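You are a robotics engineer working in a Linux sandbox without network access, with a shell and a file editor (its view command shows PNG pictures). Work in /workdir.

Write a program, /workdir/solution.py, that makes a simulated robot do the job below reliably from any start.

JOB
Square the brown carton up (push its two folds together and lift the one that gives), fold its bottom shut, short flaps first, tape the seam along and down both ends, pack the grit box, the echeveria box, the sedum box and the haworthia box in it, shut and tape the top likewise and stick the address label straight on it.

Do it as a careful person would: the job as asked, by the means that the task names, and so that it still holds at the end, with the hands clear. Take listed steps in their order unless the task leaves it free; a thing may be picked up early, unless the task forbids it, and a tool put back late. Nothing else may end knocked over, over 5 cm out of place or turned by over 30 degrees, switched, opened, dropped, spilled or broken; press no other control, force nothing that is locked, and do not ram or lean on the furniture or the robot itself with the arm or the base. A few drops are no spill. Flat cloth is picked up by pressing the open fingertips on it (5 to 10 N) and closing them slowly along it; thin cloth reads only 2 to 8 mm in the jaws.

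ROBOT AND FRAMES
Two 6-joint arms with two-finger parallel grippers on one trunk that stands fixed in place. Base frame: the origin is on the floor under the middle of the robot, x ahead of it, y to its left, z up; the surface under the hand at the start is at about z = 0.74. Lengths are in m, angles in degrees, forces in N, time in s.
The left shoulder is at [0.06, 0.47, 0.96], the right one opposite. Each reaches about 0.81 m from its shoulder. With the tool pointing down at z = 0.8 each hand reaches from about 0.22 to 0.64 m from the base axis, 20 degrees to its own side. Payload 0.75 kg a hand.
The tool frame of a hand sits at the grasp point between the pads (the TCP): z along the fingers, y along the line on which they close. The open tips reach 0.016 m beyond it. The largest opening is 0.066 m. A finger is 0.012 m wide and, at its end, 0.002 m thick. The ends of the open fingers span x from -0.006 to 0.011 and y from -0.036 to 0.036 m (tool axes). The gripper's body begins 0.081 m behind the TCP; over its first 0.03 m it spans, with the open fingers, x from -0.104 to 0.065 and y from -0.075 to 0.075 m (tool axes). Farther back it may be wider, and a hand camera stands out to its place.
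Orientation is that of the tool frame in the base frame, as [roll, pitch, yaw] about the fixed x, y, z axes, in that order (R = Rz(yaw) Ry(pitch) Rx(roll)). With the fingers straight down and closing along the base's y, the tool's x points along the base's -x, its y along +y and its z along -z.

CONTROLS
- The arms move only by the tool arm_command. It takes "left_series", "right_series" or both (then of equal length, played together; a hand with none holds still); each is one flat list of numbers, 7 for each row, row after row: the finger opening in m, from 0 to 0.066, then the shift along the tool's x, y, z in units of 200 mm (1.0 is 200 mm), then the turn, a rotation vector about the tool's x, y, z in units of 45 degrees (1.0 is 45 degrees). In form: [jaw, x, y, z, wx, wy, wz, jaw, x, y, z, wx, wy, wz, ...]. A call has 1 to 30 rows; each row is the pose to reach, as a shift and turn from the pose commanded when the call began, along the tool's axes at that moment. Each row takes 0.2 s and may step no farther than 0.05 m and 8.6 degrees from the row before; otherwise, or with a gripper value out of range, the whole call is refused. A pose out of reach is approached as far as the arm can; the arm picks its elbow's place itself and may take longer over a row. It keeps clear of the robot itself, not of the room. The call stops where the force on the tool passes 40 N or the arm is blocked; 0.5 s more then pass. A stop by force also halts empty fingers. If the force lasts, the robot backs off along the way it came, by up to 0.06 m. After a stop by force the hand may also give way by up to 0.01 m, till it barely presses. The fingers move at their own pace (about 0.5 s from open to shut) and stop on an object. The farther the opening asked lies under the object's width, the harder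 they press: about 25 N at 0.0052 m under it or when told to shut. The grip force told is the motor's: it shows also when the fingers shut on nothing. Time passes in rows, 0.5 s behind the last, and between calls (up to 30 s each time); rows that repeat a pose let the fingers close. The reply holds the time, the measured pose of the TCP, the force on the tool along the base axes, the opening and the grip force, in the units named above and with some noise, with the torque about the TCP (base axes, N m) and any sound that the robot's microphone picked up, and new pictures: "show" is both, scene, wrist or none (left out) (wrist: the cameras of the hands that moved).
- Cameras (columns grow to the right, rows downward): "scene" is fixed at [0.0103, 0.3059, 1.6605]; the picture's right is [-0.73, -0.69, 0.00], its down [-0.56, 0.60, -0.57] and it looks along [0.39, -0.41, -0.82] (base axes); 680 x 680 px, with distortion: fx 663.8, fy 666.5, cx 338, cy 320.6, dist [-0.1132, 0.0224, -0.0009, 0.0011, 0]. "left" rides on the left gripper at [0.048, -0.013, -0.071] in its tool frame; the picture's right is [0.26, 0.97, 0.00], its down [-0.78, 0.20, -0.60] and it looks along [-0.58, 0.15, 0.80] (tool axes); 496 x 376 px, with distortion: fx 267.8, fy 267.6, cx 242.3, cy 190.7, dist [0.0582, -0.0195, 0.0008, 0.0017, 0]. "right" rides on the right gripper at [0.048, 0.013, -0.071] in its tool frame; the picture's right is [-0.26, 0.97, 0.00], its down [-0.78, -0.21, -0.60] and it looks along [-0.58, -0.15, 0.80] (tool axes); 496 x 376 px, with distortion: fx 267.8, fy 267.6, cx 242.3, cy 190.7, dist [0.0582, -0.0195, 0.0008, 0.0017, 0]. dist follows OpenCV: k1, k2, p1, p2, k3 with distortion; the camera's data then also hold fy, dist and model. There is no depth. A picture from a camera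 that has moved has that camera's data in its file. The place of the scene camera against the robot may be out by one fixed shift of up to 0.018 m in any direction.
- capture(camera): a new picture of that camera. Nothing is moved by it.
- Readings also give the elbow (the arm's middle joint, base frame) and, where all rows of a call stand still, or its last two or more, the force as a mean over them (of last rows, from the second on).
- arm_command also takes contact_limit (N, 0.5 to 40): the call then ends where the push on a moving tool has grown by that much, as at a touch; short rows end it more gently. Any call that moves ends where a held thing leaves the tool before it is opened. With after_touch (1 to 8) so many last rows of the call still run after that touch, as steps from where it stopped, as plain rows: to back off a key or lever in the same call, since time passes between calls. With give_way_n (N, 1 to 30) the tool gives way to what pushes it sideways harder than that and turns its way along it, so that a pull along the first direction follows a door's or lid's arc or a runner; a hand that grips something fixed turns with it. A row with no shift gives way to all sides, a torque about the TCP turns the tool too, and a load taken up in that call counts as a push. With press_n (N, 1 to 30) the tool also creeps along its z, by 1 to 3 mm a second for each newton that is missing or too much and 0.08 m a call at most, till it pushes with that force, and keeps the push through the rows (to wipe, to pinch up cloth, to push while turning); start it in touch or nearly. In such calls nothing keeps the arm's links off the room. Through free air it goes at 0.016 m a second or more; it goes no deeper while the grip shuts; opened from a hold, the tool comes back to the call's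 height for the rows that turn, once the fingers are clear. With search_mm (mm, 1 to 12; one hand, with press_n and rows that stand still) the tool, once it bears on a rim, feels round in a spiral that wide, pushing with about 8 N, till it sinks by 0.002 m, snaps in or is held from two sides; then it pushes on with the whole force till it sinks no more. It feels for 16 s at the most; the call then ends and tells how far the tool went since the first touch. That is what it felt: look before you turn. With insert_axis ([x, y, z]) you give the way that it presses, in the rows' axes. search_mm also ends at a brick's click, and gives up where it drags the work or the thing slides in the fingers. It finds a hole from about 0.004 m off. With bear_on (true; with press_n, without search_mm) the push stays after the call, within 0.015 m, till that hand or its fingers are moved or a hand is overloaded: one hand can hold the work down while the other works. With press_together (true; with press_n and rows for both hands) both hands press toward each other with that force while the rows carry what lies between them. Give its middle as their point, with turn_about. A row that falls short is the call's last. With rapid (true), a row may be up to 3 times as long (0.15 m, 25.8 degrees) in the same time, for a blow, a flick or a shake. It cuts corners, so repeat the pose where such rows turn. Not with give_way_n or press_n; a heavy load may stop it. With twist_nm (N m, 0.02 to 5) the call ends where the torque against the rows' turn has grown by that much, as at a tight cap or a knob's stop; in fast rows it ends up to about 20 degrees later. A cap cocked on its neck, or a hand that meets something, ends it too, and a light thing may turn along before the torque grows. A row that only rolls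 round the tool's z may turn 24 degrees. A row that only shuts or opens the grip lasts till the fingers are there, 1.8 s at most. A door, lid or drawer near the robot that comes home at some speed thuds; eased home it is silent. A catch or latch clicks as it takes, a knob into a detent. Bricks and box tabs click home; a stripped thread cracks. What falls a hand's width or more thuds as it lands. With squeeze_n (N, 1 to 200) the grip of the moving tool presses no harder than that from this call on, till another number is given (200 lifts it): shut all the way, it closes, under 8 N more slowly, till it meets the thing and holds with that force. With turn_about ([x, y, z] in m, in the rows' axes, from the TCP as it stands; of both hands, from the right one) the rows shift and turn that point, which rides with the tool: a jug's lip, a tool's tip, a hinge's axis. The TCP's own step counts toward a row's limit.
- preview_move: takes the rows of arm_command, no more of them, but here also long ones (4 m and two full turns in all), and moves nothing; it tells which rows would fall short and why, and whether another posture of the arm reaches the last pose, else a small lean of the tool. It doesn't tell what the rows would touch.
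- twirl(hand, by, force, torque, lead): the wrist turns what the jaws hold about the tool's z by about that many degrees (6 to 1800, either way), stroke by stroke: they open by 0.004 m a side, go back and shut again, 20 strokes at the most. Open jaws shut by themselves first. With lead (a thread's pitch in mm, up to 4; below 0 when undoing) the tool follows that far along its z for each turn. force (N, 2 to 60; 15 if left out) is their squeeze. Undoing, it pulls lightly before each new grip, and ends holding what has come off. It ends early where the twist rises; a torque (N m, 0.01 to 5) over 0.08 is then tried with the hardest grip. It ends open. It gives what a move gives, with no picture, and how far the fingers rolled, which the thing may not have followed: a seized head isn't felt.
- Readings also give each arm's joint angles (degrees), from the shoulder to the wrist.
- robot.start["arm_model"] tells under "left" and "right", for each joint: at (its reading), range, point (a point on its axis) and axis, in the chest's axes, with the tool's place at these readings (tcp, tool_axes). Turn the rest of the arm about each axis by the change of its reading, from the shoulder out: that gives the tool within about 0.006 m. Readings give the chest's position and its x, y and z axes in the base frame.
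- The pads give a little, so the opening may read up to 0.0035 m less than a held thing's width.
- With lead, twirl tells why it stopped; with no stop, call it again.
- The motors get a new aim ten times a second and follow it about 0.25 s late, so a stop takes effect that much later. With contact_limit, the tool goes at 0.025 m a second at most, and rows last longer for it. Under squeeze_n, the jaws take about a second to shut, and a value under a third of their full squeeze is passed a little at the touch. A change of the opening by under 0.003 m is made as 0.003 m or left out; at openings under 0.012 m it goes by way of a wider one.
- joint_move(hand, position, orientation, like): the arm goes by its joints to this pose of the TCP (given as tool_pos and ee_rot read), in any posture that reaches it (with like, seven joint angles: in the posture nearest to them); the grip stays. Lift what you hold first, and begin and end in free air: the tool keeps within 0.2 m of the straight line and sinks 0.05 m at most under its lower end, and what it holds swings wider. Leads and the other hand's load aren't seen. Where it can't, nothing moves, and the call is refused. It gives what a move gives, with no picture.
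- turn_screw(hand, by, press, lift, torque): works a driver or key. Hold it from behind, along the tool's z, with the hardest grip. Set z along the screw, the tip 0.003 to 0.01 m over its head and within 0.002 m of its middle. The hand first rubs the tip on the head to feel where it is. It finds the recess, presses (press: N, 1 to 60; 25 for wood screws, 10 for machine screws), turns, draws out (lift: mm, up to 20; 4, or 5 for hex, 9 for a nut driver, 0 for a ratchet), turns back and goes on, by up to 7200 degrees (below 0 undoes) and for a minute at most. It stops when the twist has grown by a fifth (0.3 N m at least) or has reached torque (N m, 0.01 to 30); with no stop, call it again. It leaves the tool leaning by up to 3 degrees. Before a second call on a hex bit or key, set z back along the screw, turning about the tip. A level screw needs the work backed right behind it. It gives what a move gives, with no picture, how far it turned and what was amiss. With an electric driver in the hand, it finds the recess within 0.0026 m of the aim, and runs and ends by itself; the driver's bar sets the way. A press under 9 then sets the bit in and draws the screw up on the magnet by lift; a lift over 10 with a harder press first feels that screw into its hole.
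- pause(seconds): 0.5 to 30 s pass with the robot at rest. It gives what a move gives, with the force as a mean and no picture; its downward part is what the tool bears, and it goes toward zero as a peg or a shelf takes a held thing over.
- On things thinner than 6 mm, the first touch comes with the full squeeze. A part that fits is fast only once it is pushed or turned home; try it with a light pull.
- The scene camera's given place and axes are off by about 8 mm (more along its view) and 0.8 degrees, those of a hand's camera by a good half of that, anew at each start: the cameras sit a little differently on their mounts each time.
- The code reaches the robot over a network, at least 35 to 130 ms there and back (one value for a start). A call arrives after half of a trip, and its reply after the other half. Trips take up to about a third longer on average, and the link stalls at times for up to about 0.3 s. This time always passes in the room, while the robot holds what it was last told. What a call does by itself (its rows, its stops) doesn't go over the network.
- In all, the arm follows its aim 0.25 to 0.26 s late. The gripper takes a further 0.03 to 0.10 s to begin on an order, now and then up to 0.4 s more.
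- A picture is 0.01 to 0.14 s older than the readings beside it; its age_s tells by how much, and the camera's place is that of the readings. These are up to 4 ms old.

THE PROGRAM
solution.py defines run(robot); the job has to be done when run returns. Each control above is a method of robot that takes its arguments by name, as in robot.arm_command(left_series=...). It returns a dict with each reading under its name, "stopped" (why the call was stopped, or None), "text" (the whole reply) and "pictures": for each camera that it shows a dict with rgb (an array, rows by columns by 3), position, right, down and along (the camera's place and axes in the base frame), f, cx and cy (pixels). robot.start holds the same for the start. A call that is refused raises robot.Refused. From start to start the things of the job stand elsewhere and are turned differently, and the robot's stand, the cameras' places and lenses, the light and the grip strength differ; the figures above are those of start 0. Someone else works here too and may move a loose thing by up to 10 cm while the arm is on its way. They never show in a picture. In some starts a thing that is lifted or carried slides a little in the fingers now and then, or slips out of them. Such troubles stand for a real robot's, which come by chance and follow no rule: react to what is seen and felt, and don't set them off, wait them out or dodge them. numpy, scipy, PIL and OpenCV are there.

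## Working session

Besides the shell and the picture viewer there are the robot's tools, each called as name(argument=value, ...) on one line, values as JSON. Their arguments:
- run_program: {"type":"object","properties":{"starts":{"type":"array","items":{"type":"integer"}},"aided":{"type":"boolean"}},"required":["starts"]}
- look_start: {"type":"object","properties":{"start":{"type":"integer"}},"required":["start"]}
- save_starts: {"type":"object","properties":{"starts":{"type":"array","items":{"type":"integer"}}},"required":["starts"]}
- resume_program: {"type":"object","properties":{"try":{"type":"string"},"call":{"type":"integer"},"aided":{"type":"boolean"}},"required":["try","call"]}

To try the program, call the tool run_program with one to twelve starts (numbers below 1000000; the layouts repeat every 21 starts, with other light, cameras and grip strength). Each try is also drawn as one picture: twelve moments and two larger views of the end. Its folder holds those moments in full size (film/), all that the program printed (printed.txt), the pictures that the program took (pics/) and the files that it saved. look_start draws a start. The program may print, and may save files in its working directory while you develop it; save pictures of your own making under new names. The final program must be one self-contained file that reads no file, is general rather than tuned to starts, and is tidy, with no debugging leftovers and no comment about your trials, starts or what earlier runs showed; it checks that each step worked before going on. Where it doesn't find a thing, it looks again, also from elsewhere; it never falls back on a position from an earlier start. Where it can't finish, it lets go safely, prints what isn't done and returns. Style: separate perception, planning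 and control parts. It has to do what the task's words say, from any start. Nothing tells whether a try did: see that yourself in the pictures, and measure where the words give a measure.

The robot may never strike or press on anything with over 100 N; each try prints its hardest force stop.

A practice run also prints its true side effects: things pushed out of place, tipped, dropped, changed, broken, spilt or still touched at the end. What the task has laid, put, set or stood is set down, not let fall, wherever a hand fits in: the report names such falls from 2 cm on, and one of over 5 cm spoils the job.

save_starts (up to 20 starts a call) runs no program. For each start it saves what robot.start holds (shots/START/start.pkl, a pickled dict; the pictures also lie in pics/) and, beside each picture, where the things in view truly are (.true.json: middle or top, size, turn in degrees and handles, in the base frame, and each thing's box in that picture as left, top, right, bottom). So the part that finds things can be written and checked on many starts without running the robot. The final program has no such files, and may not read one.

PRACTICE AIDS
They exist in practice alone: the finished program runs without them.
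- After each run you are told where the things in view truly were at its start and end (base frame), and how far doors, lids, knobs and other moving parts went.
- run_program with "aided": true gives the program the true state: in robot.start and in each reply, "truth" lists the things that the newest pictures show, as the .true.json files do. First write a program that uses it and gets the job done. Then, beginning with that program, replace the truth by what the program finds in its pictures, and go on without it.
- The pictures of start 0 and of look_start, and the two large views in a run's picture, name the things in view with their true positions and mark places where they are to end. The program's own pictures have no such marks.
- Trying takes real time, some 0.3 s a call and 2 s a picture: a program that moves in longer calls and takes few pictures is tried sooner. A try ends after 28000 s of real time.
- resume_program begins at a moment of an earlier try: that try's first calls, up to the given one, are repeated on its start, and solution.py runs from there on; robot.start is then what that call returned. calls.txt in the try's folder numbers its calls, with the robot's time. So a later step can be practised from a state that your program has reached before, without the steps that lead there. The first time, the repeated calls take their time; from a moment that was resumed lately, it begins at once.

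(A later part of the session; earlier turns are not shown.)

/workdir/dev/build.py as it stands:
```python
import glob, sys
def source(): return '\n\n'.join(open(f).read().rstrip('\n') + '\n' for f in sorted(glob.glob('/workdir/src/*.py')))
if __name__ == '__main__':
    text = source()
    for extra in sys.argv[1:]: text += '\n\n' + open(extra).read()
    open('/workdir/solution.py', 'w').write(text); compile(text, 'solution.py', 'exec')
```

```bash
cd /workdir; cat src/1_geometry.py | sed -n 1,200p; cat src/2a_camera.py src/2c_matching.py
```

```text
# ----------------------------------------------------------------------------
# Geometry and arm kinematics
# ----------------------------------------------------------------------------

def vec(*values):
    return np.array(values, float)


UP = vec(0, 0, 1)


def norm(v):
    return float(np.linalg.norm(v))


def unit(v):
    v = np.asarray(v, float)
    return v / np.linalg.norm(v, axis=-1, keepdims=True)


def sin(a):
    return math.sin(math.radians(a))


def cos(a):
    return math.cos(math.radians(a))


def wrap(a, period=360):
    return (a + period / 2) % period - period / 2


def heading(v):
    return math.degrees(math.atan2(v[1], v[0]))


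def grid_points(*axes):
    return np.array(list(itertools.product(*axes)), float)


def rx(a):
    return np.array([[1, 0, 0], [0, cos(a), -sin(a)], [0, sin(a), cos(a)]])


def ry(a):
    return np.array([[cos(a), 0, sin(a)], [0, 1, 0], [-sin(a), 0, cos(a)]])


def rz(a):
    return np.array([[cos(a), -sin(a), 0], [sin(a), cos(a), 0], [0, 0, 1]])


def turn_of(R):
    return np.degrees(Rotation.from_matrix(R).as_rotvec())


def turned(v):
    return Rotation.from_rotvec(np.radians(v)).as_matrix()


def aim(yaw, lean, roll=0):
    """Tool pointing down, its tip leaned toward the azimuth `yaw`, rolled about itself."""
    return rz(yaw) @ ry(180 - lean) @ rz(roll)


def frame(z, y):
    """Axes with the given z, and y as near to the given y as can be."""
    z = unit(z)
    y = unit(y - z * np.dot(y, z))
    return np.column_stack([np.cross(y, z), y, z])


SIDE = {"left": -1, "right": 1}
SHOULDER = {"left": vec(0.06, 0.47, 0.96), "right": vec(0.06, -0.47, 0.96)}
UPPER_ARM, FOREARM, HAND, ARM_BEND = 0.30594, 0.3, 0.2, 11.31
JOINT_LOW = vec(-175, -104, 16, -175, -105, -175)
JOINT_HIGH = vec(175, 70, 178, 175, 126, 175)


def forward(hand, q):
    """TCP, tool axes, elbow and wrist for the six joint angles."""
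    side = SIDE[hand]
    base = rz(side * q[0])
    elbow = SHOULDER[hand] + base @ ry(q[1] + ARM_BEND)[:, 2] * UPPER_ARM
    fore = base @ ry(q[1] + q[2])
    wrist = elbow + fore[:, 2] * FOREARM
    R = fore @ rz(side * q[3]) @ ry(q[4]) @ rz(side * q[5])
    return wrist + R[:, 2] * HAND, R, elbow, wrist


def joint_axes(hand, q):
    """Direction of each joint's axis and a point on it."""
    side = SIDE[hand]
    _, R, elbow, wrist = forward(hand, q)
    base = rz(side * q[0])
    fore = base @ ry(q[1] + q[2])
    axes = [side * UP, base[:, 1], base[:, 1], side * fore[:, 2],
            (fore @ rz(side * q[3]))[:, 1], side * R[:, 2]]
    return np.array(axes), np.array([SHOULDER[hand]] * 2 + [elbow] + [wrist] * 3)


def inverse(hand, p, R, flipped=False):
    """Joint angles for a tool pose with either bend of the wrist; None if out of reach."""
    side = SIDE[hand]
    w = p - R[:, 2] * HAND - SHOULDER[hand]
    c = (w @ w - UPPER_ARM ** 2 - FOREARM ** 2) / (2 * UPPER_ARM * FOREARM)
    if c > 1:
        return None
    bend = math.acos(max(c, -1))
    lift = (math.atan2(math.hypot(w[0], w[1]), w[2])
            - math.atan2(FOREARM * math.sin(bend), UPPER_ARM + FOREARM * math.cos(bend)))
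    yaw, q2, q3 = heading(w), math.degrees(lift) - ARM_BEND, math.degrees(bend) + ARM_BEND
    M = (rz(yaw) @ ry(q2 + q3)).T @ R
    q4, q6 = heading(M[:, 2]), heading((-M[2, 0], M[2, 1]))
    q5 = math.degrees(math.acos(min(1, max(-1, M[2, 2]))))
    if flipped:
        q4, q5, q6 = wrap(q4 + 180), -q5, wrap(q6 + 180)
    return vec(side * yaw, q2, q3, side * q4, q5, side * q6)


def inverse_near(hand, p, R, near):
    """The joint angles that continue from `near` without a jump."""
    q = inverse(hand, p, R)
    if q is None:
        return None
    other = q * vec(1, 1, 1, 1, -1, 1) + vec(0, 0, 0, 180, 0, 180)
    return min((near + wrap(k - near) for k in (q, other)), key=lambda k: np.abs(k - near).sum())


def joint_margin(q):
    return -math.inf if q is None else float(min((q - JOINT_LOW).min(), (JOINT_HIGH - q).min()))


@dataclass
class Block:
    """A box in space: its middle, its axes and its three edge lengths."""
    centre: np.ndarray
    R: np.ndarray
    size: np.ndarray

    @property
    def yaw(self):
        return heading(self.R[:, 0])

    def at(self, *local):
        return self.centre + self.R @ vec(*local)

    def way(self, *local):
        return self.R @ vec(*local)

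    def corners(self):
        signs = np.array(list(itertools.product((-0.5, 0.5), repeat=3)))
        return self.centre + (signs * self.size) @ self.R.T

    def lattice(self, spacing=0.03):
        """Points that fill the box, no farther apart than this."""
        steps = [np.linspace(-s / 2, s / 2, 1 + math.ceil(s / spacing)) for s in self.size]
        return self.centre + grid_points(*steps) @ self.R.T

    def distance(self, points):
        """Signed distance of each point from the box."""
        d = np.abs((points - self.centre) @ self.R) - self.size / 2
        return np.linalg.norm(np.maximum(d, 0), axis=-1) + np.minimum(d.max(-1), 0)


@dataclass
class Goal:
    """A pose of the TCP, the opening of the fingers, and the force and torque to exert there."""
    p: np.ndarray
    R: np.ndarray
    jaw: float = None
    push: np.ndarray = field(default_factory=lambda: np.zeros(3))
    twist: np.ndarray = field(default_factory=lambda: np.zeros(3))

    def shifted(self, shift, **changes):
        """The goal moved into free air, where it pushes on nothing."""
        return replace(Goal(self.p + shift, self.R, self.jaw), **changes)

    @property
    def tip(self):
        return self.p + self.R[:, 2] * TIP


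def tip_goal(tip, R, jaw=None, push=(0, 0, 0)):
    """The goal that puts the middle between the fingertips at `tip`."""
    return Goal(tip - R[:, 2] * TIP, R, jaw, vec(*push))


def touch_goal(point, normal, R, force=0.0, jaw=0.0):
    """The goal where the fingertips bear on a face at `point`, against its normal."""
    across = R.T @ normal
    corner = vec(0.0025 - 0.006 * np.clip(4 * across[0], -1, 1),
                 0 if jaw else -0.002 * np.clip(4 * across[1], -1, 1), TIP)
    return Goal(point - R @ corner, R, jaw, -force * normal)
# ----------------------------------------------------------------------------
# Perception: cameras and self-calibration
# ----------------------------------------------------------------------------

TABLE_COLOUR = vec(-0.09, -0.2)


class View:
    """One undistorted picture; `p` and `R` hold its calibrated place, `free` its usable pixels."""

    def __init__(self, name, picture, joints=None):
        self.name, self.joints = name, joints
        u, _, vt = np.linalg.svd(np.array([picture[k] for k in ("right", "down", "along")], float))
        self.told = np.array(picture["position"], float), u @ vt
        self.p, self.R = self.told
        self.K = np.array([[picture["f"], 0, picture["cx"]],
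                           [0, picture.get("fy", picture["f"]), picture["cy"]], [0, 0, 1.0]])
        rgb, lens = np.asarray(picture["rgb"]), np.array(picture.get("dist", [0] * 5), float)
        self.rgb = cv2.undistort(rgb, self.K, lens)
        filled = cv2.undistort(np.full(rgb.shape[:2], 255, np.uint8), self.K, lens)
        self.free = cv2.erode(filled, np.ones((5, 5)), borderValue=0) == 255
        self.cast, self.maps = np.zeros(2), {}

    def project(self, points):
        image = (points - self.p) @ (self.K @ self.R).T
        return np.clip(image[..., :2] / np.maximum(image[..., 2:], 1e-4), -3e4, 3e4)

    def bearings(self, pixels):
        """Unit rays in the camera's axes."""
        return unit(np.c_[pixels, np.ones(len(pixels))] @ np.linalg.inv(self.K).T)

    def sample(self, image, points):
        """The image's values where the points show; NaN where they are hidden or outside."""
        pixels = self.project(points).astype(np.float32).reshape(-1, 2)
        rows = np.resize(pixels, (len(pixels) // 4096 + 1, min(len(pixels), 4096), 2))
        values = cv2.remap(image, rows, None, cv2.INTER_LINEAR, borderValue=(math.nan,) * 4)
        return values.reshape(-1, *image.shape[2:])[:len(pixels)].reshape(
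            points.shape[:-1] + image.shape[2:])

    def without(self, hidden):
        """A copy in which these pixels count as hidden."""
        view = copy.copy(self)
        view.free, view.maps = self.free & ~hidden, {}
        view.colours = np.where(view.free[..., None], self.colours, np.float32("nan"))
        return view

    def tinted(self, cast):
        """A copy with this further cast taken out."""
        view = copy.copy(self)
        view.colours, view.maps = self.colours - np.float32([*cast, 0]), {}
        return view

    def tints(self):
        """The logarithms of red to green, of blue to green, and of the brightness."""
        red, green, blue = cv2.split(cv2.log(cv2.GaussianBlur(np.float32(self.rgb), (0, 0), 0.8) + 12))
        tints = cv2.merge([red - green, blue - green, (red + green + blue) / 3])
        tints[~self.free] = math.nan
        return tints

    @cached_property
    def colours(self):
        return self.tints() - np.float32([*self.cast, 0])


class Calibration:
    """The offsets of the joint readings and of the cameras' mounts, and the cameras' casts.

    The offsets are found by a bundle adjustment over features that several pictures share.
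    """
    SLOTS = {"left": slice(6, 12), "right": slice(18, 24), "scene": slice(24, 30)}
    JOINTS = {"left": slice(0, 6), "right": slice(12, 18)}
    SPREAD = np.r_[np.tile([1.0, 0.3, 0.3, 3, 3, 3, 0.004, 0.004, 0.004, 0.25, 0.25, 0.25], 2),
                   [0.012] * 3, [0.8] * 3]

    def __init__(self):
        self.x = np.zeros(30)
        self.covariance = np.diag(self.SPREAD ** 2)
        self.casts = dict.fromkeys(self.SLOTS, np.zeros(2))

    def offsets(self, hand):
        return self.x[self.JOINTS[hand]]

    def place(self, view):
        """Give the view its true place and cast; returns how the place varies with the unknowns."""
        view.cast = self.casts[view.name]
        p, R = view.told
        axes = np.eye(3)
        slope = np.zeros((6, 30))
        if view.name != "scene":
            q = view.joints + self.offsets(view.name)
            tcp_told, axes_told = forward(view.name, view.joints)[:2]
            tcp, axes = forward(view.name, q)[:2]
            change = axes @ axes_told.T
            p, R = tcp + change @ (p - tcp_told), R @ change.T
            directions, points = joint_axes(view.name, q)
            slope[:, self.JOINTS[view.name]] = np.radians(
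                np.c_[np.cross(directions, p - points), directions].T)
        mount = self.x[self.SLOTS[view.name]]
        view.p, view.R = p + axes @ mount[:3], R @ turned(axes @ mount[3:]).T
        slope[:, self.SLOTS[view.name]] = np.kron(np.diag([1, math.radians(1)]), axes)
        return slope

    def balance(self, views):
        """Find each camera's colour cast from how the table looks in it."""
        spots = grid_points(np.arange(0.35, 0.7, 0.01), np.arange(-0.6, 0.36, 0.01), [TABLE])
        for name in self.casts:
            casts = np.vstack([view.sample(view.tints(), spots) for view in views if view.name == name])
            casts = casts[casts[:, 2] > 3.6, :2] - TABLE_COLOUR
            for reach in (0.2, 0.12, 0.07):
                near = casts[np.linalg.norm(casts - self.casts[name], axis=1) < reach]
                if len(near) > 100:
                    self.casts[name] = np.median(near, 0)
        for view in views:
            self.place(view)

    def solve(self, views):
        """False if the views share too few features."""
        marks = [find_features(view) for view in views]
        pairs = {(a, b): match_features(marks[a][1], marks[b][1])
                 for a in range(len(views)) for b in range(a)}
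        for tolerance in (0.06, 0.01, 0.003):
            for view in views:
                self.place(view)
            tracks = link_features(views, marks, pairs, tolerance)
            if len(tracks) < 30:
                return False
            self.adjust(views, marks, tracks, coarse=tolerance > 0.005)
        return True

    def adjust(self, views, marks, tracks, coarse):
        seen_by = np.array([v for track in tracks for v, _ in track])
        point_of = np.array([k for k, track in enumerate(tracks) for _ in track])
        bearings = np.array([marks[v][0][i] for track in tracks for v, i in track])
        across = unit(np.cross(bearings, [0, 1, 0]))
        focal = np.array([views[v].K[0, 0] for v in seen_by])
        gauge = np.stack([across, np.cross(bearings, across)], 1) * focal[:, None, None]

        def per_point(values):
            total = np.zeros((len(tracks),) + values.shape[1:])
            np.add.at(total, point_of, values)
            return total

        points = None
        for step in range(14):
            slopes = np.array([self.place(view) for view in views])[seen_by]
            origins = np.array([view.p for view in views])[seen_by]
            planes = gauge @ np.array([view.R for view in views])[seen_by]
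            if points is None:
                normal = planes.transpose(0, 2, 1) @ planes
                points = np.linalg.solve(per_point(normal) + np.eye(3),
                                         per_point(normal @ origins[..., None]))[..., 0]
            rays = points[point_of] - origins
            depth = np.linalg.norm(rays, axis=1)[:, None, None]
            rays = unit(rays)[:, None, :]
            error = (planes * rays).sum(2, keepdims=True)
            miss = np.linalg.norm(error[..., 0], axis=1)
            weight = 1 / (1 + (miss / max(0.8, 30 * coarse * 0.6 ** step)) ** 2)[:, None, None]
            by_point = (planes - error * rays) / depth
            by_unknown = np.concatenate([-by_point, np.cross(planes, rays)], 2) @ slopes
            wp, wu = ((j * weight).transpose(0, 2, 1) for j in (by_point, by_unknown))
            soft = np.linalg.inv(per_point(wp @ by_point) + 100 * np.eye(3))
            link, pull = per_point(wu @ by_point), per_point(wp @ error)
            self.covariance = np.linalg.inv(
                (wu @ by_unknown).sum(0) - (link @ soft @ link.transpose(0, 2, 1)).sum(0)
                + np.diag(self.SPREAD ** -2))
            change = -self.covariance @ (((wu @ error).sum(0) - (link @ soft @ pull).sum(0))[:, 0]
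                                         + self.x / self.SPREAD ** 2)
            self.x = self.x + change
            points = points - (soft @ (pull + link.transpose(0, 2, 1) @ change[:, None]))[..., 0]
        for view in views:
            self.place(view)


def find_features(view):
    """Bearings and descriptors of the picture's SIFT features."""
    sift = cv2.SIFT_create(contrastThreshold=0.015, enable_precise_upscale=True)
    keys, looks = sift.detectAndCompute(cv2.cvtColor(view.rgb, cv2.COLOR_RGB2GRAY),
                                        view.free.astype(np.uint8))
    if len(keys) < 2:
        return np.zeros((0, 3)), np.zeros((0, 128))
    return (view.bearings(np.array([key.pt for key in keys])),
            np.sqrt(looks / (looks.sum(1, keepdims=True) + 1e-9)))


def match_features(a, b):
    if min(len(a), len(b)) < 2:
        return np.zeros(0, int), np.zeros(0, int)
    likeness = a @ b.T
    mine, best = np.arange(len(a)), likeness.argmax(1)
    apart = np.sqrt(np.maximum(2 - 2 * np.partition(likeness, -2, axis=1)[:, -2:], 0))
    good = (likeness.argmax(0)[best] == mine) & (apart[:, 1] < 0.8 * apart[:, 0])
    return mine[good], best[good]


def link_features(views, marks, pairs, tolerance):
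    """Chain the matches whose rays meet in the room into tracks of (view, feature)."""
    parent = {}

    def root(key):
        while parent.setdefault(key, key) != key:
            key = parent[key]
        return key

    for (a, b), (i, j) in pairs.items():
        ray_a, ray_b = marks[a][0][i] @ views[a].R, marks[b][0][j] @ views[b].R
        base = views[b].p - views[a].p
        c = (ray_a * ray_b).sum(1)
        s = (ray_a @ base - c * (ray_b @ base)) / np.maximum(1 - c * c, 1e-9)
        t = s * c - ray_b @ base
        gap = np.linalg.norm(ray_a * s[:, None] - base - ray_b * t[:, None], axis=1)
        good = (np.minimum(s, t) > 0.08) & (np.maximum(s, t) < 2) & (gap < tolerance * (s + t))
        i, j = i[good], j[good]
        if tolerance > 0.02 and len(i) >= 10:
            flat = [m[:, :2] / m[:, 2:] for m in (marks[a][0][i], marks[b][0][j])]
            fits = cv2.findEssentialMat(*flat, np.eye(3), cv2.RANSAC, 0.999, 0.004)[1]
            fits = np.zeros(len(i), bool) if fits is None else fits.ravel() > 0
            i, j = i[fits], j[fits]
        if len(i) >= (10 if tolerance > 0.02 else 4):
            for x, y in zip(i, j):
                parent[root((a, x))] = root((b, y))
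    tracks = {}
    for key in list(parent):
        tracks.setdefault(root(key), []).append(key)
    return [t for t in tracks.values() if len({v for v, _ in t}) > 0.8 * len(t)]
# ----------------------------------------------------------------------------
# Perception: matching shapes to pictures
# ----------------------------------------------------------------------------

# A colour is a stretch in the plane of View.colours, from its pale to its deep end, and a width.
COLOURS = {"table": ((-0.06, -0.13), (-0.11, -0.27), 0.06),
           "card": ((0.06, -0.27), (0.34, -0.5), 0.08),
           "bleached": ((0.0, 0.0), (0.04, -0.3), 0.06),
           "white": ((0.0, 0.0), (0.05, -0.12), 0.05),
           "green": ((-0.17, -0.38), (-0.32, -0.64), 0.06),
           "yellow": ((0.01, -0.4), (0.17, -1.2), 0.085),
           "pink": ((0.13, 0.02), (0.5, -0.03), 0.08),
           "red": ((0.65, -0.08), (1.3, -0.25), 0.22),
           "orange": ((0.33, -0.62), (0.6, -1.05), 0.14)}


def likeness(view, colour):
    """How well each pixel has the colour, from 0 to 1; NaN where it is hidden."""
    if colour not in view.maps:
        pale, deep, width = COLOURS[colour]
        along = np.float32(deep) - np.float32(pale)
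        off = view.colours[..., :2] - np.float32(pale)
        off -= np.clip(off @ along / (along @ along), 0, 1)[..., None] * along
        view.maps[colour] = 1 / (1 + ((off ** 2).sum(-1) / width ** 2) ** 2)
        if colour == "bleached":
            view.maps[colour] *= view.rgb[..., 0] > 244
        if colour == "white":
            brightness = view.colours[..., 2]
            table = np.median(np.r_[brightness[likeness(view, "table") > 0.5], 5])
            view.maps[colour] *= np.clip((brightness - min(table, 5.25)) / 0.2, 0, 1)
    return view.maps[colour]


def placed(poses, points):
    """The points of a shape for each pose of x, y and yaw on the table."""
    poses = np.reshape(poses, (-1, 1, 3))
    flat = (poses[..., 0] + 1j * poses[..., 1]
            + np.exp(1j * np.radians(poses[..., 2])) * (points[:, 0] + 1j * points[:, 1]))
    return np.stack([flat.real, flat.imag, np.broadcast_to(TABLE + points[:, 2], flat.shape)], -1)


def seen_mean(samples, unseen=0.0):
    """The mean over the views that show each point, drawn to 0 where few do."""
    total = count = 0
    for values in samples:
        total, count = total + np.nan_to_num(values), count + np.isfinite(values)
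    return np.where(count, total / (count + 0.3), unseen)


def colour_share(views, colour, poses, points):
    """For each pose, the share of the points that show in the colour."""
    def share(spots):
        return seen_mean(view.sample(likeness(view, colour), spots) for view in views).mean(-1)

    poses = np.reshape(poses, (-1, 3))
    return np.concatenate([share(placed(poses[k:k + 10000], points)) for k in range(0, len(poses), 10000)])


def edge_contrast(views, size, poses, reach, wary=0.7):
    """For each pose, how clearly the edges on all four sides of a block show, from 0 to 1.
    Edges that have the table on their inner side count for less, by the share `wary`."""
    half = vec(size[0], size[1], 0) / 2
    rim, out = np.array([(rz(turn) @ vec(1, t, 0) * half, rz(turn)[:, 0] * reach)
                         for turn in (0, 90, 180, 270)
                         for t in np.linspace(-0.8, 0.8, 6)]).transpose(1, 0, 2)
    top = [placed(poses, rim + size[2] * UP + side * out) for side in (-1, 1)]
    foot = [placed(poses, rim + shift) for shift in (reach * UP, out)]

    def contrast(view, inner, outer):
        step = view.sample(view.colours, inner) - view.sample(view.colours, outer)
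        step = np.sqrt(step ** 2 @ np.float32([1, 1, 0.6]))
        return step / (step + 0.2) * (1 - wary * view.sample(likeness(view, "table"), inner))

    def contrasts():
        for view in views:
            yield contrast(view, *top)
            if size[2] < 0.05:
                faced = (unit(view.p - foot[1]) * (top[1] - top[0])).sum(-1) > 0.4 * reach
                yield np.where(faced, contrast(view, *foot), math.nan)

    sides = seen_mean(contrasts(), 0.27).reshape(len(top[0]), 4, -1).mean(-1)
    return np.sqrt(sides + 0.02).mean(-1) ** 2


def silhouette(view, solids):
    """The pixels that convex solids cover, each given by its corners."""
    mask = np.zeros(view.free.shape, np.uint8)
    for corners in solids:
        depth = ((corners - view.p) @ view.R[2] - 0.015)[:, None]
        ahead = depth[:, 0] > 0
        if ahead.any():
            if not ahead.all():
                a, b, da, db = corners[ahead, None], corners[~ahead], depth[ahead, None], depth[~ahead]
                corners = np.vstack([a[:, 0], *(a + (b - a) * da / (da - db))])
            cv2.fillConvexPoly(mask, cv2.convexHull(np.int32(16 * view.project(corners))), 1, shift=4)
    return mask


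def total(image, mask):
    return cv2.mean(image, mask)[0] * cv2.countNonZero(mask)


def climb(score, start, steps, halvings=4):
    """The values near `start` with the highest score, by a pattern search."""
    best = np.array(start, float)
    height = score(best)
    for moves in (np.diag(steps) / 2 ** k for k in range(halvings + 1)):
        for _ in range(12):
            before = best
            for move in moves:
                for trial in (best + move, best - move):
                    if (value := score(trial)) > height:
                        best, height = trial, value
                        break
            if best is before:
                break
            while (value := score(2 * best - before)) > height:
                before, best, height = best, 2 * best - before, value
    return best


def best_of(score, starts, steps):
    return climb(score, max(starts, key=score), steps)


def poses_round(centre, reach, step, yaws):
    offsets = np.arange(-round(reach / step), round(reach / step) + 1) * step
    return grid_points(centre[0] + offsets, centre[1] + offsets, yaws)


def leading(poses, scores, count):
    order = np.argsort(-scores)[:count]
    return poses[order], scores[order]


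def peaks(poses, scores, count):
    """The best poses, with their scores, round each of a few places that lie apart."""
    while count and len(poses):
        near = np.linalg.norm(poses[:, :2] - poses[np.argmax(scores), :2], axis=1) < 0.05
        yield leading(poses[near], scores[near], 1000)
        poses, scores, count = poses[~near], scores[~near], count - 1


def facing(views, point, count=8):
    """The views that show the point from nearest."""
    shown = [view for view in views if np.isfinite(view.sample(view.colours, point[None])).all()]
    return sorted(shown, key=lambda view: norm(view.p - point) / view.K[0, 0])[:count] or views
```

```bash
cd /workdir; ./lg 077_start31 340 500 | cut -c1-220; ls runs | tail -30
```

```text
341 near_flap L e[2 0 0] F[5 -10 0] w2 | [410 -151 864] -46 b43 f90 l90 lw=92 r90
352 long L e[9 6 0] F[0 3 16] w66 | [410 -151 864] -46 b89 f90 l90 lw=92 r90
354 long R e[0 2 -1] F[-1 1 -3] w0 | [408 -152 864] -46 b90 f90 l90 lw=92 r90
361 carton [419 -151] -45.0 skew -0 flaps [84 89 90 90.] sure 1.92 | [408 -152 864] -46 b90 f90 l90 lw=92 r90
368 see gun refit shows_at 1 [597 -530] -1.3 sure 1.80 err [0 -4] -0
370 take_gun R e[1 0 0] F[-3 1 3] w45 | [408 -152 864] -46 b90 f90 l90 lw=92 r90
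372 take_gun R e[1 0 1] F[-3 1 4] w22 | [408 -152 864] -46 b90 f90 l90 lw=92 r90
373 MOVED red tape gun [0.597, -0.526, 0.769] -2.0 -> [0.618, -0.531, 0.876] -2.0 tilt 9 since 372 hand 0.10
374 take_gun R e[-1 -1 -3] F[4 -2 -7] w22 | [408 -153 864] -46 b90 f90 l90 lw=92 r90
375 MOVED red tape gun [0.618, -0.531, 0.876] -2.0 -> [0.603, -0.284, 1.123] 86.0 tilt 80 since 374 hand 0.33
376 MOVED red tape gun [0.603, -0.284, 1.123] 86.0 -> [0.563, -0.3, 1.102] -134.0 tilt 85 since 375 hand 0.05
377 glide R e[-1 0 0] F[-8 -1 -8] w22 | [408 -154 864] -46 b90 f90 l90 lw=92 r90
380 held_gun [119 32 129] was [114 34 149] sure 5.24 true [123 39 140] True
381 MOVED red tape gun [0.563, -0.299, 1.103] -134.0 -> [0.622, -0.346, 0.92] 136.0 tilt 90 since 380 hand 0.17
382 roll R e[0 1 3] F[-10 1 -4] w22 true [151 18 -53] est [158 1 -46] tool [125 36 143]
383 MOVED red tape gun [0.622, -0.346, 0.92] 136.0 -> [0.6, -0.329, 0.924] 136.0 tilt 90 since 382 hand 0.05
384 roll R e[2 -5 4] F[1 -5 -4] w22 true [126 14 -54] est [124 -1 -32] tool [128 19 144]
386 roll_and_feel R e[-1 0 2] F[-5 -4 -5] w22 true [125 13 -54] est [124 0 -32] tool [129 19 143]
387 MOVED red tape gun [0.601, -0.329, 0.922] 137.0 -> [0.566, -0.286, 1.04] 137.0 tilt 89 since 386 hand 0.18
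387 ODD arm_command {'heard': 'rip, rip'}
388 MOVED red tape gun [0.566, -0.286, 1.04] 137.0 -> [0.506, -0.243, 1.051] -51.0 tilt 88 since 387 hand 0.11
389 roll R e[3 -10 -12] F[5 -2 -3] w22 true [127 5 -10] est [117 -10 4] tool [126 33 142]
391 roll_and_feel R e[3 -9 -7] F[5 0 -2] w22 true [126 7 -16] est [117 -9 -3] tool [125 34 141]
393 roll_and_feel R e[3 -9 -7] F[4 -2 -2] w22 true [126 7 -23] est [117 -9 -10] tool [125 34 141]
393 !! Could not shut and tape the bottom: the gun's has left its way.
394 MOVED red tape gun [0.506, -0.242, 1.038] -49.0 -> [0.502, -0.232, 1.125] -44.0 tilt 90 since 393 hand 0.13
395 retrace R e[-2 -1 1] F[-4 -2 -7] w22 | [406 -154 864] -46 b90 f90 l90 lw=92 r90
397 retrace L e[-2 -1 -6] F[-1 1 -3] w66 | [406 -152 864] -46 b90 f90 l90 lw=92 r90
400 MOVED red tape gun [0.502, -0.232, 1.125] -44.0 -> [0.567, -0.295, 1.089] -41.0 tilt 90 since 399 hand 0.08
401 glide R e[-1 0 1] F[-7 -1 -8] w22 | [406 -152 864] -46 b90 f90 l90 lw=92 r90
402 MOVED red tape gun [0.567, -0.295, 1.089] -42.0 -> [0.602, -0.278, 1.08] 88.0 tilt 82 since 401 hand 0.05
402 ODD arm_command {'heard': 'snap'}
403 MOVED red tape gun [0.602, -0.278, 1.08] 88.0 -> [0.62, -0.527, 0.881] 0.0 tilt 9 since 402 hand 0.30
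404 glide R e[1 2 3] F[1 0 -2] w22 | [406 -152 864] -46 b90 f90 l90 lw=92 r90
405 MOVED red tape gun [0.62, -0.527, 0.881] 0.0 -> [0.595, -0.525, 0.774] 0.0 tilt 2 since 404 hand 0.13
406 put_gun_back R e[-2 0 -1] F[-3 2 -1] w22 | [406 -152 864] -46 b90 f90 l90 lw=92 r90
408 lower R e[-1 0 0] F[-4 1 -1] w22 | [406 -152 864] -46 b90 f90 l90 lw=92 r90
410 lower R e[-1 0 1] F[-5 0 2] w22 | [406 -152 864] -46 b90 f90 l90 lw=92 r90
412 lower R e[0 0 2] F[-4 0 0] w22 | [406 -152 864] -46 b90 f90 l90 lw=92 r90
414 lower R e[1 0 3] F[-4 1 1] w22 | [406 -152 864] -46 b90 f90 l90 lw=92 r90
434 carton [413 -153] -46.1 skew 0 flaps [80 90 90 90.] sure 2.03 | [406 -152 864] -46 b90 f90 l90 lw=92 r90
434 see gun refit update 3 [608 -526] 0.7 sure 1.77 err [12 1] -0
434 label [672 109] -83.3 sure 1.18 true [[0.667, 0.105, 0.815], -87.0]
434 see label refit update 3 [672 109] -83.3 sure 1.18 err [5 4] 4
441 carton [413 -153] -45.8 skew 0 flaps [79 90 90 77.] sure 2.03 | [406 -152 864] -46 b90 f90 l90 lw=92 r90
441 see gun refit update 3 [609 -526] 0.7 sure 1.78 err [13 1] -0
441 label [672 109] -83.3 sure 1.22 true [[0.667, 0.105, 0.815], -87.0]
441 see label refit update 3 [672 109] -83.3 sure 1.22 err [5 4] 4
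446 tape_share 0.08333333333333333 end (0,) views 4
449 long L e[3 -1 -1] F[-2 4 17] w66 | [406 -154 864] -46 b90 f90 l90 lw=92 r90
455 carton [416 -155] -45.8 skew 0 flaps [90 90 90 90.] sure 1.94 | [406 -155 864] -46 b90 f90 l90 lw=92 r90
463 see gun refit shows_at 1 [597 -531] 0.7 sure 1.79 err [1 -4] -0
470 see gun find search 2 [604 -529] 0.0 sure 1.60 err [8 -2] -1
476 take_gun R e[0 -1 1] F[-4 1 3] w45 | [406 -156 864] -46 b90 f90 l90 lw=92 r90
478 take_gun R e[0 -2 1] F[-4 1 2] w22 | [406 -156 864] -46 b90 f90 l90 lw=92 r90
479 MOVED red tape gun [0.602, -0.525, 0.769] 0.0 -> [0.622, -0.531, 0.875] 0.0 tilt 9 since 478 hand 0.11
480 take_gun R e[-1 -3 -4] F[4 -2 -7] w22 | [406 -156 864] -46 b90 f90 l90 lw=92 r90
481 MOVED red tape gun [0.622, -0.531, 0.875] 0.0 -> [0.598, -0.282, 1.12] 89.0 tilt 82 since 480 hand 0.34
482 MOVED red tape gun [0.598, -0.282, 1.12] 89.0 -> [0.559, -0.306, 1.107] -136.0 tilt 85 since 481 hand 0.06
483 glide R e[0 -1 2] F[-6 -2 -7] w22 | [406 -156 864] -46 b90 f90 l90 lw=92 r90
486 held_gun [120 33 127] was [114 34 149] sure 5.28 true [124 38 138] True
487 MOVED red tape gun [0.559, -0.306, 1.107] -136.0 -> [0.616, -0.354, 0.92] 134.0 tilt 91 since 486 hand 0.17
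488 roll R e[-1 3 3] F[-10 2 -5] w22 true [152 14 -54] est [156 1 -45] tool [127 35 140]
489 MOVED red tape gun [0.616, -0.354, 0.92] 134.0 -> [0.595, -0.336, 0.922] 134.0 tilt 91 since 488 hand 0.05
490 roll R e[2 -4 3] F[-2 -4 -5] w22 true [126 13 -55] est [123 0 -34] tool [128 20 142]
492 roll_and_feel R e[0 0 2] F[-2 -2 -4] w22 true [126 12 -53] est [124 0 -32] tool [129 21 142]
493 MOVED red tape gun [0.596, -0.336, 0.922] 135.0 -> [0.561, -0.294, 1.039] 136.0 tilt 90 since 492 hand 0.17
493 ODD arm_command {'heard': 'rip, rip'}
494 MOVED red tape gun [0.561, -0.294, 1.039] 136.0 -> [0.502, -0.247, 1.059] -51.0 tilt 89 since 493 hand 0.12
495 roll R e[4 -8 -6] F[5 -1 -2] w22 true [126 4 -2] est [117 -7 10] tool [127 34 138]
496 ODD arm_command {'heard': 'rip'}
497 roll_and_feel R e[3 -9 -5] F[5 -1 -2] w22 true [125 1 -7] est [117 -8 5] tool [127 35 137]
499 roll_and_feel R e[3 -9 -6] F[5 -2 -1] w22 true [126 2 -12] est [117 -9 0] tool [126 34 138]
500 ODD arm_command {'heard': 'rip'}
073_start20
073_start5
073_start6
074_start2
075_start1
075_start19
075_start2
075_start20
075_start4
075_start5
075_start6
075_start7
076_start1
076_start10
076_start11
076_start12
076_start13
076_start3
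076_start4
076_start7
076_start8
076_start9
077_start13
077_start14
077_start15
077_start16
077_start17
077_start22
077_start3
077_start31
```

```bash
cd /workdir; cat lg; for s in 31 15 13 14 22 3 16 17; do echo == $s; grep -E "see .* find survey" runs/077_start$s/log.txt | cut -c1-120; done; ls tmp/*.py | head -100
```

```text
#!/bin/sh
# lg RUN [from] [to] : compact log
awk -v a=${2:-0} -v b=${3:-99999} '($1+0>=a && $1+0<=b) || !/^[0-9]/' /workdir/runs/$1/log.txt | grep -v "^  \|^Trace\|MOVED brown\| take_box \| put_box \| let_go " | sed -E 's/ Z\[[^]]*\]//; s/ [0-9.]+s$//; s/(b|f|l|r)(b|t)f=/\1/g; s/ +/ /g; s/fold_//; s/_flaps//; s/roller //; s/find_//; s/\. / /g; s/\[ /[/' | cut -c1-150
== 31
137    see flat find survey 26 [462 -182] -76.3 sure 2.17 
137    see gun find survey 26 [607 -526] -1.8 sure 1.79 err [10 0] -1
137    see label find survey 26 [673 102] -87.4 sure 1.56 err [6 -3] -0
137    see haworthia find survey 26 [529 130] 47.6 sure 1.93 err [4 -3] -0
137    see sedum find survey 26 [449 249] 82.1 sure 2.01 err [5 -3] 0
137    see echeveria find survey 26 [386 93] 10.5 sure 1.60 err [4 -2] -0
137    see grit find survey 26 [587 241] 69.4 sure 1.69 err [6 -2] 0
== 15
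137    see flat find survey 26 [474 -227] -89.4 sure 2.14 
137    see gun find survey 26 [516 -551] 10.5 sure 1.64 err [-3 5] 0
137    see label find survey 26 [619 75] -89.6 sure 1.75 err [-9 5] 0
137    see haworthia find survey 26 [504 76] 163.5 sure 1.94 err [-9 5] 0
137    see sedum find survey 26 [505 212] 31.9 sure 1.98 err [-10 4] 1
137    see echeveria find survey 26 [620 177] -6.0 sure 1.44 err [-11 5] 1
137    see grit find survey 26 [381 127] 133.1 sure 1.87 err [-9 4] 0
== 13
138    see flat find survey 26 [431 -236] -90.4 sure 2.14 
138    see gun find survey 26 [466 -560] 10.0 sure 1.63 err [-3 -4] 0
138    see label find survey 26 [581 65] -91.1 sure 1.63 err [3 -5] -1
138    see haworthia find survey 26 [431 208] 19.1 sure 1.84 err [4 -3] -1
138    see sedum find survey 26 [472 36] 114.0 sure 1.95 err [3 -5] -1
138    see echeveria find survey 26 [282 181] 98.6 sure 1.59 err [2 -2] -1
138    see grit find survey 26 [617 -52] 150.4 sure 1.77 err [2 -5] -1
== 14
137    see flat find survey 26 [484 -167] -94.7 sure 2.07 
137    see gun find survey 26 [557 -534] 16.0 sure 1.60 err [-6 -7] -1
137    see label find survey 26 [673 119] -75.1 sure 1.70 err [4 -9] -1
137    see haworthia find survey 26 [550 90] 147.8 sure 1.88 err [3 -6] -1
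137    see sedum find survey 26 [340 211] 67.9 sure 1.33 err [4 -3] -1
137    see echeveria find survey 26 [424 74] -1.5 sure 1.72 err [3 -5] -2
137    see grit find survey 26 [449 185] 163.5 sure 1.37 err [4 -4] -2
== 22
137    see flat find survey 26 [419 -120] -80.2 sure 2.14 
137    see gun find survey 26 [581 -493] -3.5 sure 1.62 err [4 1] 0
137    see label find survey 26 [640 67] -70.0 sure 1.51 err [-2 2] 0
137    see haworthia find survey 26 [514 121] -6.4 sure 1.91 err [-2 1] 1
137    see sedum find survey 26 [444 260] 171.4 sure 1.63 err [-1 0] 0
137    see echeveria find survey 26 [364 137] 8.2 sure 1.60 err [0 -1] 0
137    see grit find survey 26 [571 209] 169.5 sure 1.48 err [-4 2] 0
== 3
137    see flat find survey 26 [478 -160] -63.6 sure 2.19 
137    see gun find survey 26 [503 -476] 35.8 sure 1.47 err [1 5] 1
137    see label find survey 26 [604 60] -90.4 sure 1.74 err [-3 5] 1
137    see haworthia find survey 26 [488 147] 154.5 sure 1.77 err [-3 3] 0
137    see sedum find survey 26 [383 264] 1.5 sure 1.91 err [-4 4] 0
137    see echeveria find survey 26 [353 164] 0.8 sure 1.71 err [-4 2] -0
137    see grit find survey 26 [425 362] 18.0 sure 1.59 err [-4 4] 1
== 16
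138    see flat find survey 26 [419 -183] -92.2 sure 2.11 
138    see gun find survey 26 [535 -525] 4.5 sure 1.68 err [0 1] 0
138    see label find survey 26 [646 73] -68.5 sure 1.71 err [0 2] -1
138    see haworthia find survey 26 [542 80] 65.6 sure 1.96 err [0 2] -0
138    see sedum find survey 26 [580 236] 43.5 sure 1.86 err [2 2] -0
138    see echeveria find survey 26 [399 88] 158.6 sure 1.68 err [0 3] -0
138    see grit find survey 26 [462 218] 92.2 sure 1.73 err [0 3] 0
== 17
137    see flat find survey 26 [481 -198] -76.5 sure 2.18 
137    see gun find survey 26 [563 -435] 6.2 sure 1.77 err [-8 -6] -1
137    see label find survey 26 [666 202] -61.9 sure 1.47 err [-1 -6] 0
137    see haworthia find survey 26 [535 267] 155.2 sure 1.71 err [0 -4] 0
137    see sedum find survey 26 [420 238] 99.0 sure 1.80 err [-2 -3] -1
137    see echeveria find survey 26 [408 102] 62.6 sure 1.68 err [-2 -3] -0
137    see grit find survey 26 [532 158] 69.4 sure 1.84 err [-1 -4] -1
tmp/a.py
tmp/b.py
tmp/board.py
tmp/c.py
tmp/c1.py
tmp/c2.py
tmp/c3.py
tmp/c4.py
tmp/design.py
tmp/dry_more_keep.py
tmp/e.py
tmp/e_fold.py
tmp/e_old073.py
tmp/e_res.py
tmp/ev.py
tmp/g1.py
tmp/g2.py
tmp/g3.py
tmp/g4.py
tmp/g5.py
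tmp/k.py
tmp/lab.py
tmp/mem.py
tmp/ops.py
tmp/pk.py
tmp/s1.py
tmp/s2.py
tmp/s3.py
tmp/sl.py
tmp/sub.py
tmp/t.py
tmp/t1.py
tmp/tp.py
tmp/unfold.py
tmp/v.py
tmp/z.py
```

```bash
cd /workdir; grep -h "find_held_gun" runs/07[5-7]*/log.txt | cut -c1-120 | awk '{print}' | head -60; cat dev/vw.py dev/st.py tmp/v.py
```

```text
415    find_held_gun roller [122 36 150] was [114 34 149] sure 4.36 true [126 39 144] True 0.2s
536    find_held_gun roller [123 37 149] was [114 34 149] sure 4.53 true [127 41 141] True 0.1s
1055    find_held_gun roller [117 36 151] was [114 34 149] sure 4.30 true [120 39 145] True 0.2s
1179    find_held_gun roller [126 36 146] was [114 34 149] sure 4.74 true [128 40 140] True 0.2s
1322    find_held_gun roller [121 37 147] was [114 34 149] sure 4.74 true [124 40 141] True 0.1s
410    find_held_gun roller [126 33 139] was [114 34 149] sure 1.84 true [125 29 141] True 0.1s
876    find_held_gun roller [124 34 140] was [114 34 149] sure 2.00 true [122 32 143] True 0.2s
376    find_held_gun roller [104 33 151] was [114 34 149] sure 3.79 true [111 32 150] True 0.1s
895    find_held_gun roller [115 34 144] was [114 34 149] sure 3.61 true [121 32 144] True 0.1s
435    find_held_gun roller [117 33 148] was [114 34 149] sure 3.51 true [117 38 149] True 0.1s
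912    find_held_gun roller [119 33 145] was [114 34 149] sure 3.32 true [118 38 148] True 0.2s
484    find_held_gun roller [105 37 162] was [114 34 149] sure 3.74 true [98 33 165] True 0.2s
380    find_held_gun roller [111 34 151] was [114 34 149] sure 1.13 true [109 33 156] True 0.1s
903    find_held_gun roller [114 34 149] was [114 34 149] sure 0.74 true [112 35 152] True 0.2s
376    find_held_gun roller [113 32 147] was [114 34 149] sure 4.07 true [118 35 146] True 0.1s
857    find_held_gun roller [113 32 148] was [114 34 149] sure 4.01 true [117 35 148] True 0.1s
375    find_held_gun roller [127 34 141] was [114 34 149] sure 3.43 true [139 34 133] True 0.2s
860    find_held_gun roller [126 34 139] was [114 34 149] sure 3.71 true [138 33 132] True 0.1s
373    find_held_gun roller [126 36 145] was [114 34 149] sure 4.44 true [130 39 138] True 0.1s
842    find_held_gun roller [123 36 148] was [114 34 149] sure 4.43 true [125 40 142] True 0.2s
376    find_held_gun roller [118 35 147] was [114 34 149] sure 4.56 true [119 37 150] True 0.2s
372    find_held_gun roller [121 34 140] was [114 34 149] sure 1.81 true [139 36 128] True 0.1s
463    find_held_gun roller [124 32 135] was [114 34 149] sure 3.75 true [123 34 138] True 0.2s
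1649    find_held_gun roller [125 33 133] was [114 34 149] sure 3.88 true [127 35 135] True 0.1s
378    find_held_gun roller [106 37 158] was [114 34 149] sure 3.79 true [100 34 162] True 0.1s
936    find_held_gun roller [105 37 159] was [114 34 149] sure 3.93 true [98 32 163] True 0.2s
1047    find_held_gun roller [110 36 154] was [114 34 149] sure 4.01 true [104 31 159] True 0.2s
374    find_held_gun roller [128 33 141] was [114 34 149] sure 3.08 true [139 35 133] True 0.1s
834    find_held_gun roller [127 33 139] was [114 34 149] sure 3.85 true [138 36 132] True 0.2s
443    find_held_gun roller [127 35 140] was [114 34 149] sure 1.25 true [130 37 137] True 0.1s
980    find_held_gun roller [125 35 140] was [114 34 149] sure 1.49 true [131 36 135] True 0.1s
406    find_held_gun roller [126 33 141] was [114 34 149] sure 5.29 true [120 32 143] True 0.1s
897    find_held_gun roller [128 33 141] was [114 34 149] sure 5.45 true [122 34 143] True 0.4s
393    find_held_gun roller [118 33 142] was [114 34 149] sure 1.35 true [113 35 150] True 0.4s
1082    find_held_gun roller [118 34 141] was [114 34 149] sure 0.09 true [112 34 150] True 0.2s
412    find_held_gun roller [117 34 148] was [114 34 149] sure 3.87 true [119 25 148] True 0.2s
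463    find_held_gun roller [111 36 152] was [114 34 149] sure 3.92 true [111 35 151] True 0.4s
942    find_held_gun roller [111 36 151] was [114 34 149] sure 4.14 true [111 33 151] True 0.2s
358    find_held_gun roller [120 33 145] was [114 34 149] sure 4.30 true [113 34 153] True 0.4s
833    find_held_gun roller [128 34 141] was [114 34 149] sure 4.14 true [122 32 148] True 0.2s
400    find_held_gun roller [122 35 150] was [114 34 149] sure 1.34 true [125 38 145] True 0.2s
910    find_held_gun roller [121 35 147] was [114 34 149] sure 2.51 true [123 37 143] True 0.1s
375    find_held_gun roller [118 35 144] was [114 34 149] sure 2.24 true [120 30 145] True 0.6s
970    find_held_gun roller [118 35 141] was [114 34 149] sure 2.66 true [121 30 143] True 0.6s
380    find_held_gun roller [119 32 129] was [114 34 149] sure 5.24 true [123 39 140] True 0.2s
486    find_held_gun roller [120 33 127] was [114 34 149] sure 5.28 true [124 38 138] True 0.3s
592    find_held_gun roller [120 32 128] was [114 34 149] sure 5.23 true [125 35 141] True 0.3s
698    find_held_gun roller [120 31 129] was [114 34 149] sure 5.21 true [125 34 141] True 0.3s
"""load the views of a run: V = views('042') -> list of View with .meta, calibrated"""
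from st import *
import glob, pickle, os
def views(run, cal=None):
    d = '/workdir/runs/' + run if os.path.isdir('/workdir/runs/' + run) else glob.glob('/workdir/runs/%s*' % run)[0]; x, M = pickle.load(open(d + '/views.pkl', 'rb'))
    F = sorted(glob.glob(d + '/pics/*.png'), key=lambda f: int(f.split('/')[-1].split('_')[0])); ims = {}
    for f in F:
        im = cv2.imread(f)[..., ::-1].copy(); ims.setdefault(int(im.astype(np.int64).sum()), (im, f))
    C = Calibration(); C.x = x if cal is None else cal; out = []
    for m in M:
        if m['sum'] not in ims: continue
        K = m['K']; pic = dict(rgb=ims[m['sum']][0], position=m['told'][0], right=m['told'][1][0], down=m['told'][1][1], along=m['told'][1][2], f=K[0, 0], fy=K[1, 1], cx=K[0, 2], cy=K[1, 2], dist=m['dist'])
        v = View(m['name'], pic, None if m['name'] == 'scene' else m['read'][m['name']]); C.place(v)
        v.meta = m; v.file = ims[m['sum']][1]; v.q = {h: m['read'][h] + C.offsets(h) for h in HANDS}; hide_robot(v, v.q, m['jaw']); out.append(v)
    if len({v.name for v in out}) == 3: C.balance([v for c in C.casts for v in [v for v in out if v.name == c][:12]]); [C.place(v) for v in out]
    global CAL; CAL = C
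    return out
def sheet(ims, cols, name='/workdir/tmp/m.png'):
    H = max(i.shape[0] for i in ims); W = max(i.shape[1] for i in ims); M = np.zeros(((len(ims) + cols - 1) // cols * H, cols * W, 3), np.uint8)
    for k, im in enumerate(ims): M[k // cols * H:k // cols * H + im.shape[0], k % cols * W:k % cols * W + im.shape[1]] = im
    cv2.imwrite(name, M[..., ::-1])
def canvas(v, s=1.0, box=None):
    x0, y0, x1, y1 = box or (0, 0, v.rgb.shape[1], v.rgb.shape[0])
    im = cv2.resize(v.rgb[y0:y1, x0:x1], None, fx=s, fy=s, interpolation=cv2.INTER_CUBIC if s >= 1 else cv2.INTER_AREA)
    return im, lambda P: ((v.project(P) - (x0, y0) + 0.5) * s - 0.5)
def dots(im, px, col, r=1):
    for p in np.reshape(px, (-1, 2)):
        if np.abs(p).max() < 5000: cv2.circle(im, (int(p[0] * 8), int(p[1] * 8)), int(r * 8), col, -1, cv2.LINE_AA, 3)
"""offline: load a saved state.  from st import *; j = load('036', 124)"""
import sys, pickle, types; sys.path.insert(0, '/workdir/dev')
import build as _b
exec(compile(_b.source() + open('/workdir/dev/harness.py').read(), 'all_src', 'exec'))
DEV.dry = True
def load(run, n): return dev_load(types.SimpleNamespace(), run, n)
"""v.py RUN cols scale n1 n2 ... : pictures by call number (scene ones cropped round the carton)"""
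from vw import *
import sys
V = views(sys.argv[1]); cols, sc = int(sys.argv[2]), float(sys.argv[3]); ims = []
if not sys.argv[4:]: print(' '.join('%d%s' % (v.meta['n'], v.name[0]) for v in V)); sys.exit()
for n in map(int, sys.argv[4:]):
    v = min(V, key=lambda v: abs(v.meta['n'] - n))
    if v.name == 'scene':
        c = np.clip(v.project(vec(0.42, -0.16, 0.85)).astype(int), (165, 125), (680 - 165, 680 - 125)); im = canvas(v, sc * 1.5, (c[0] - 165, c[1] - 125, c[0] + 165, c[1] + 125))[0]
    else: im = canvas(v, sc)[0]
    cv2.putText(im, '%d %s' % (v.meta['n'], v.meta['tag']), (4, 14), 0, 0.45, (255, 255, 0), 1); ims.append(im)
sheet(ims, cols)
```

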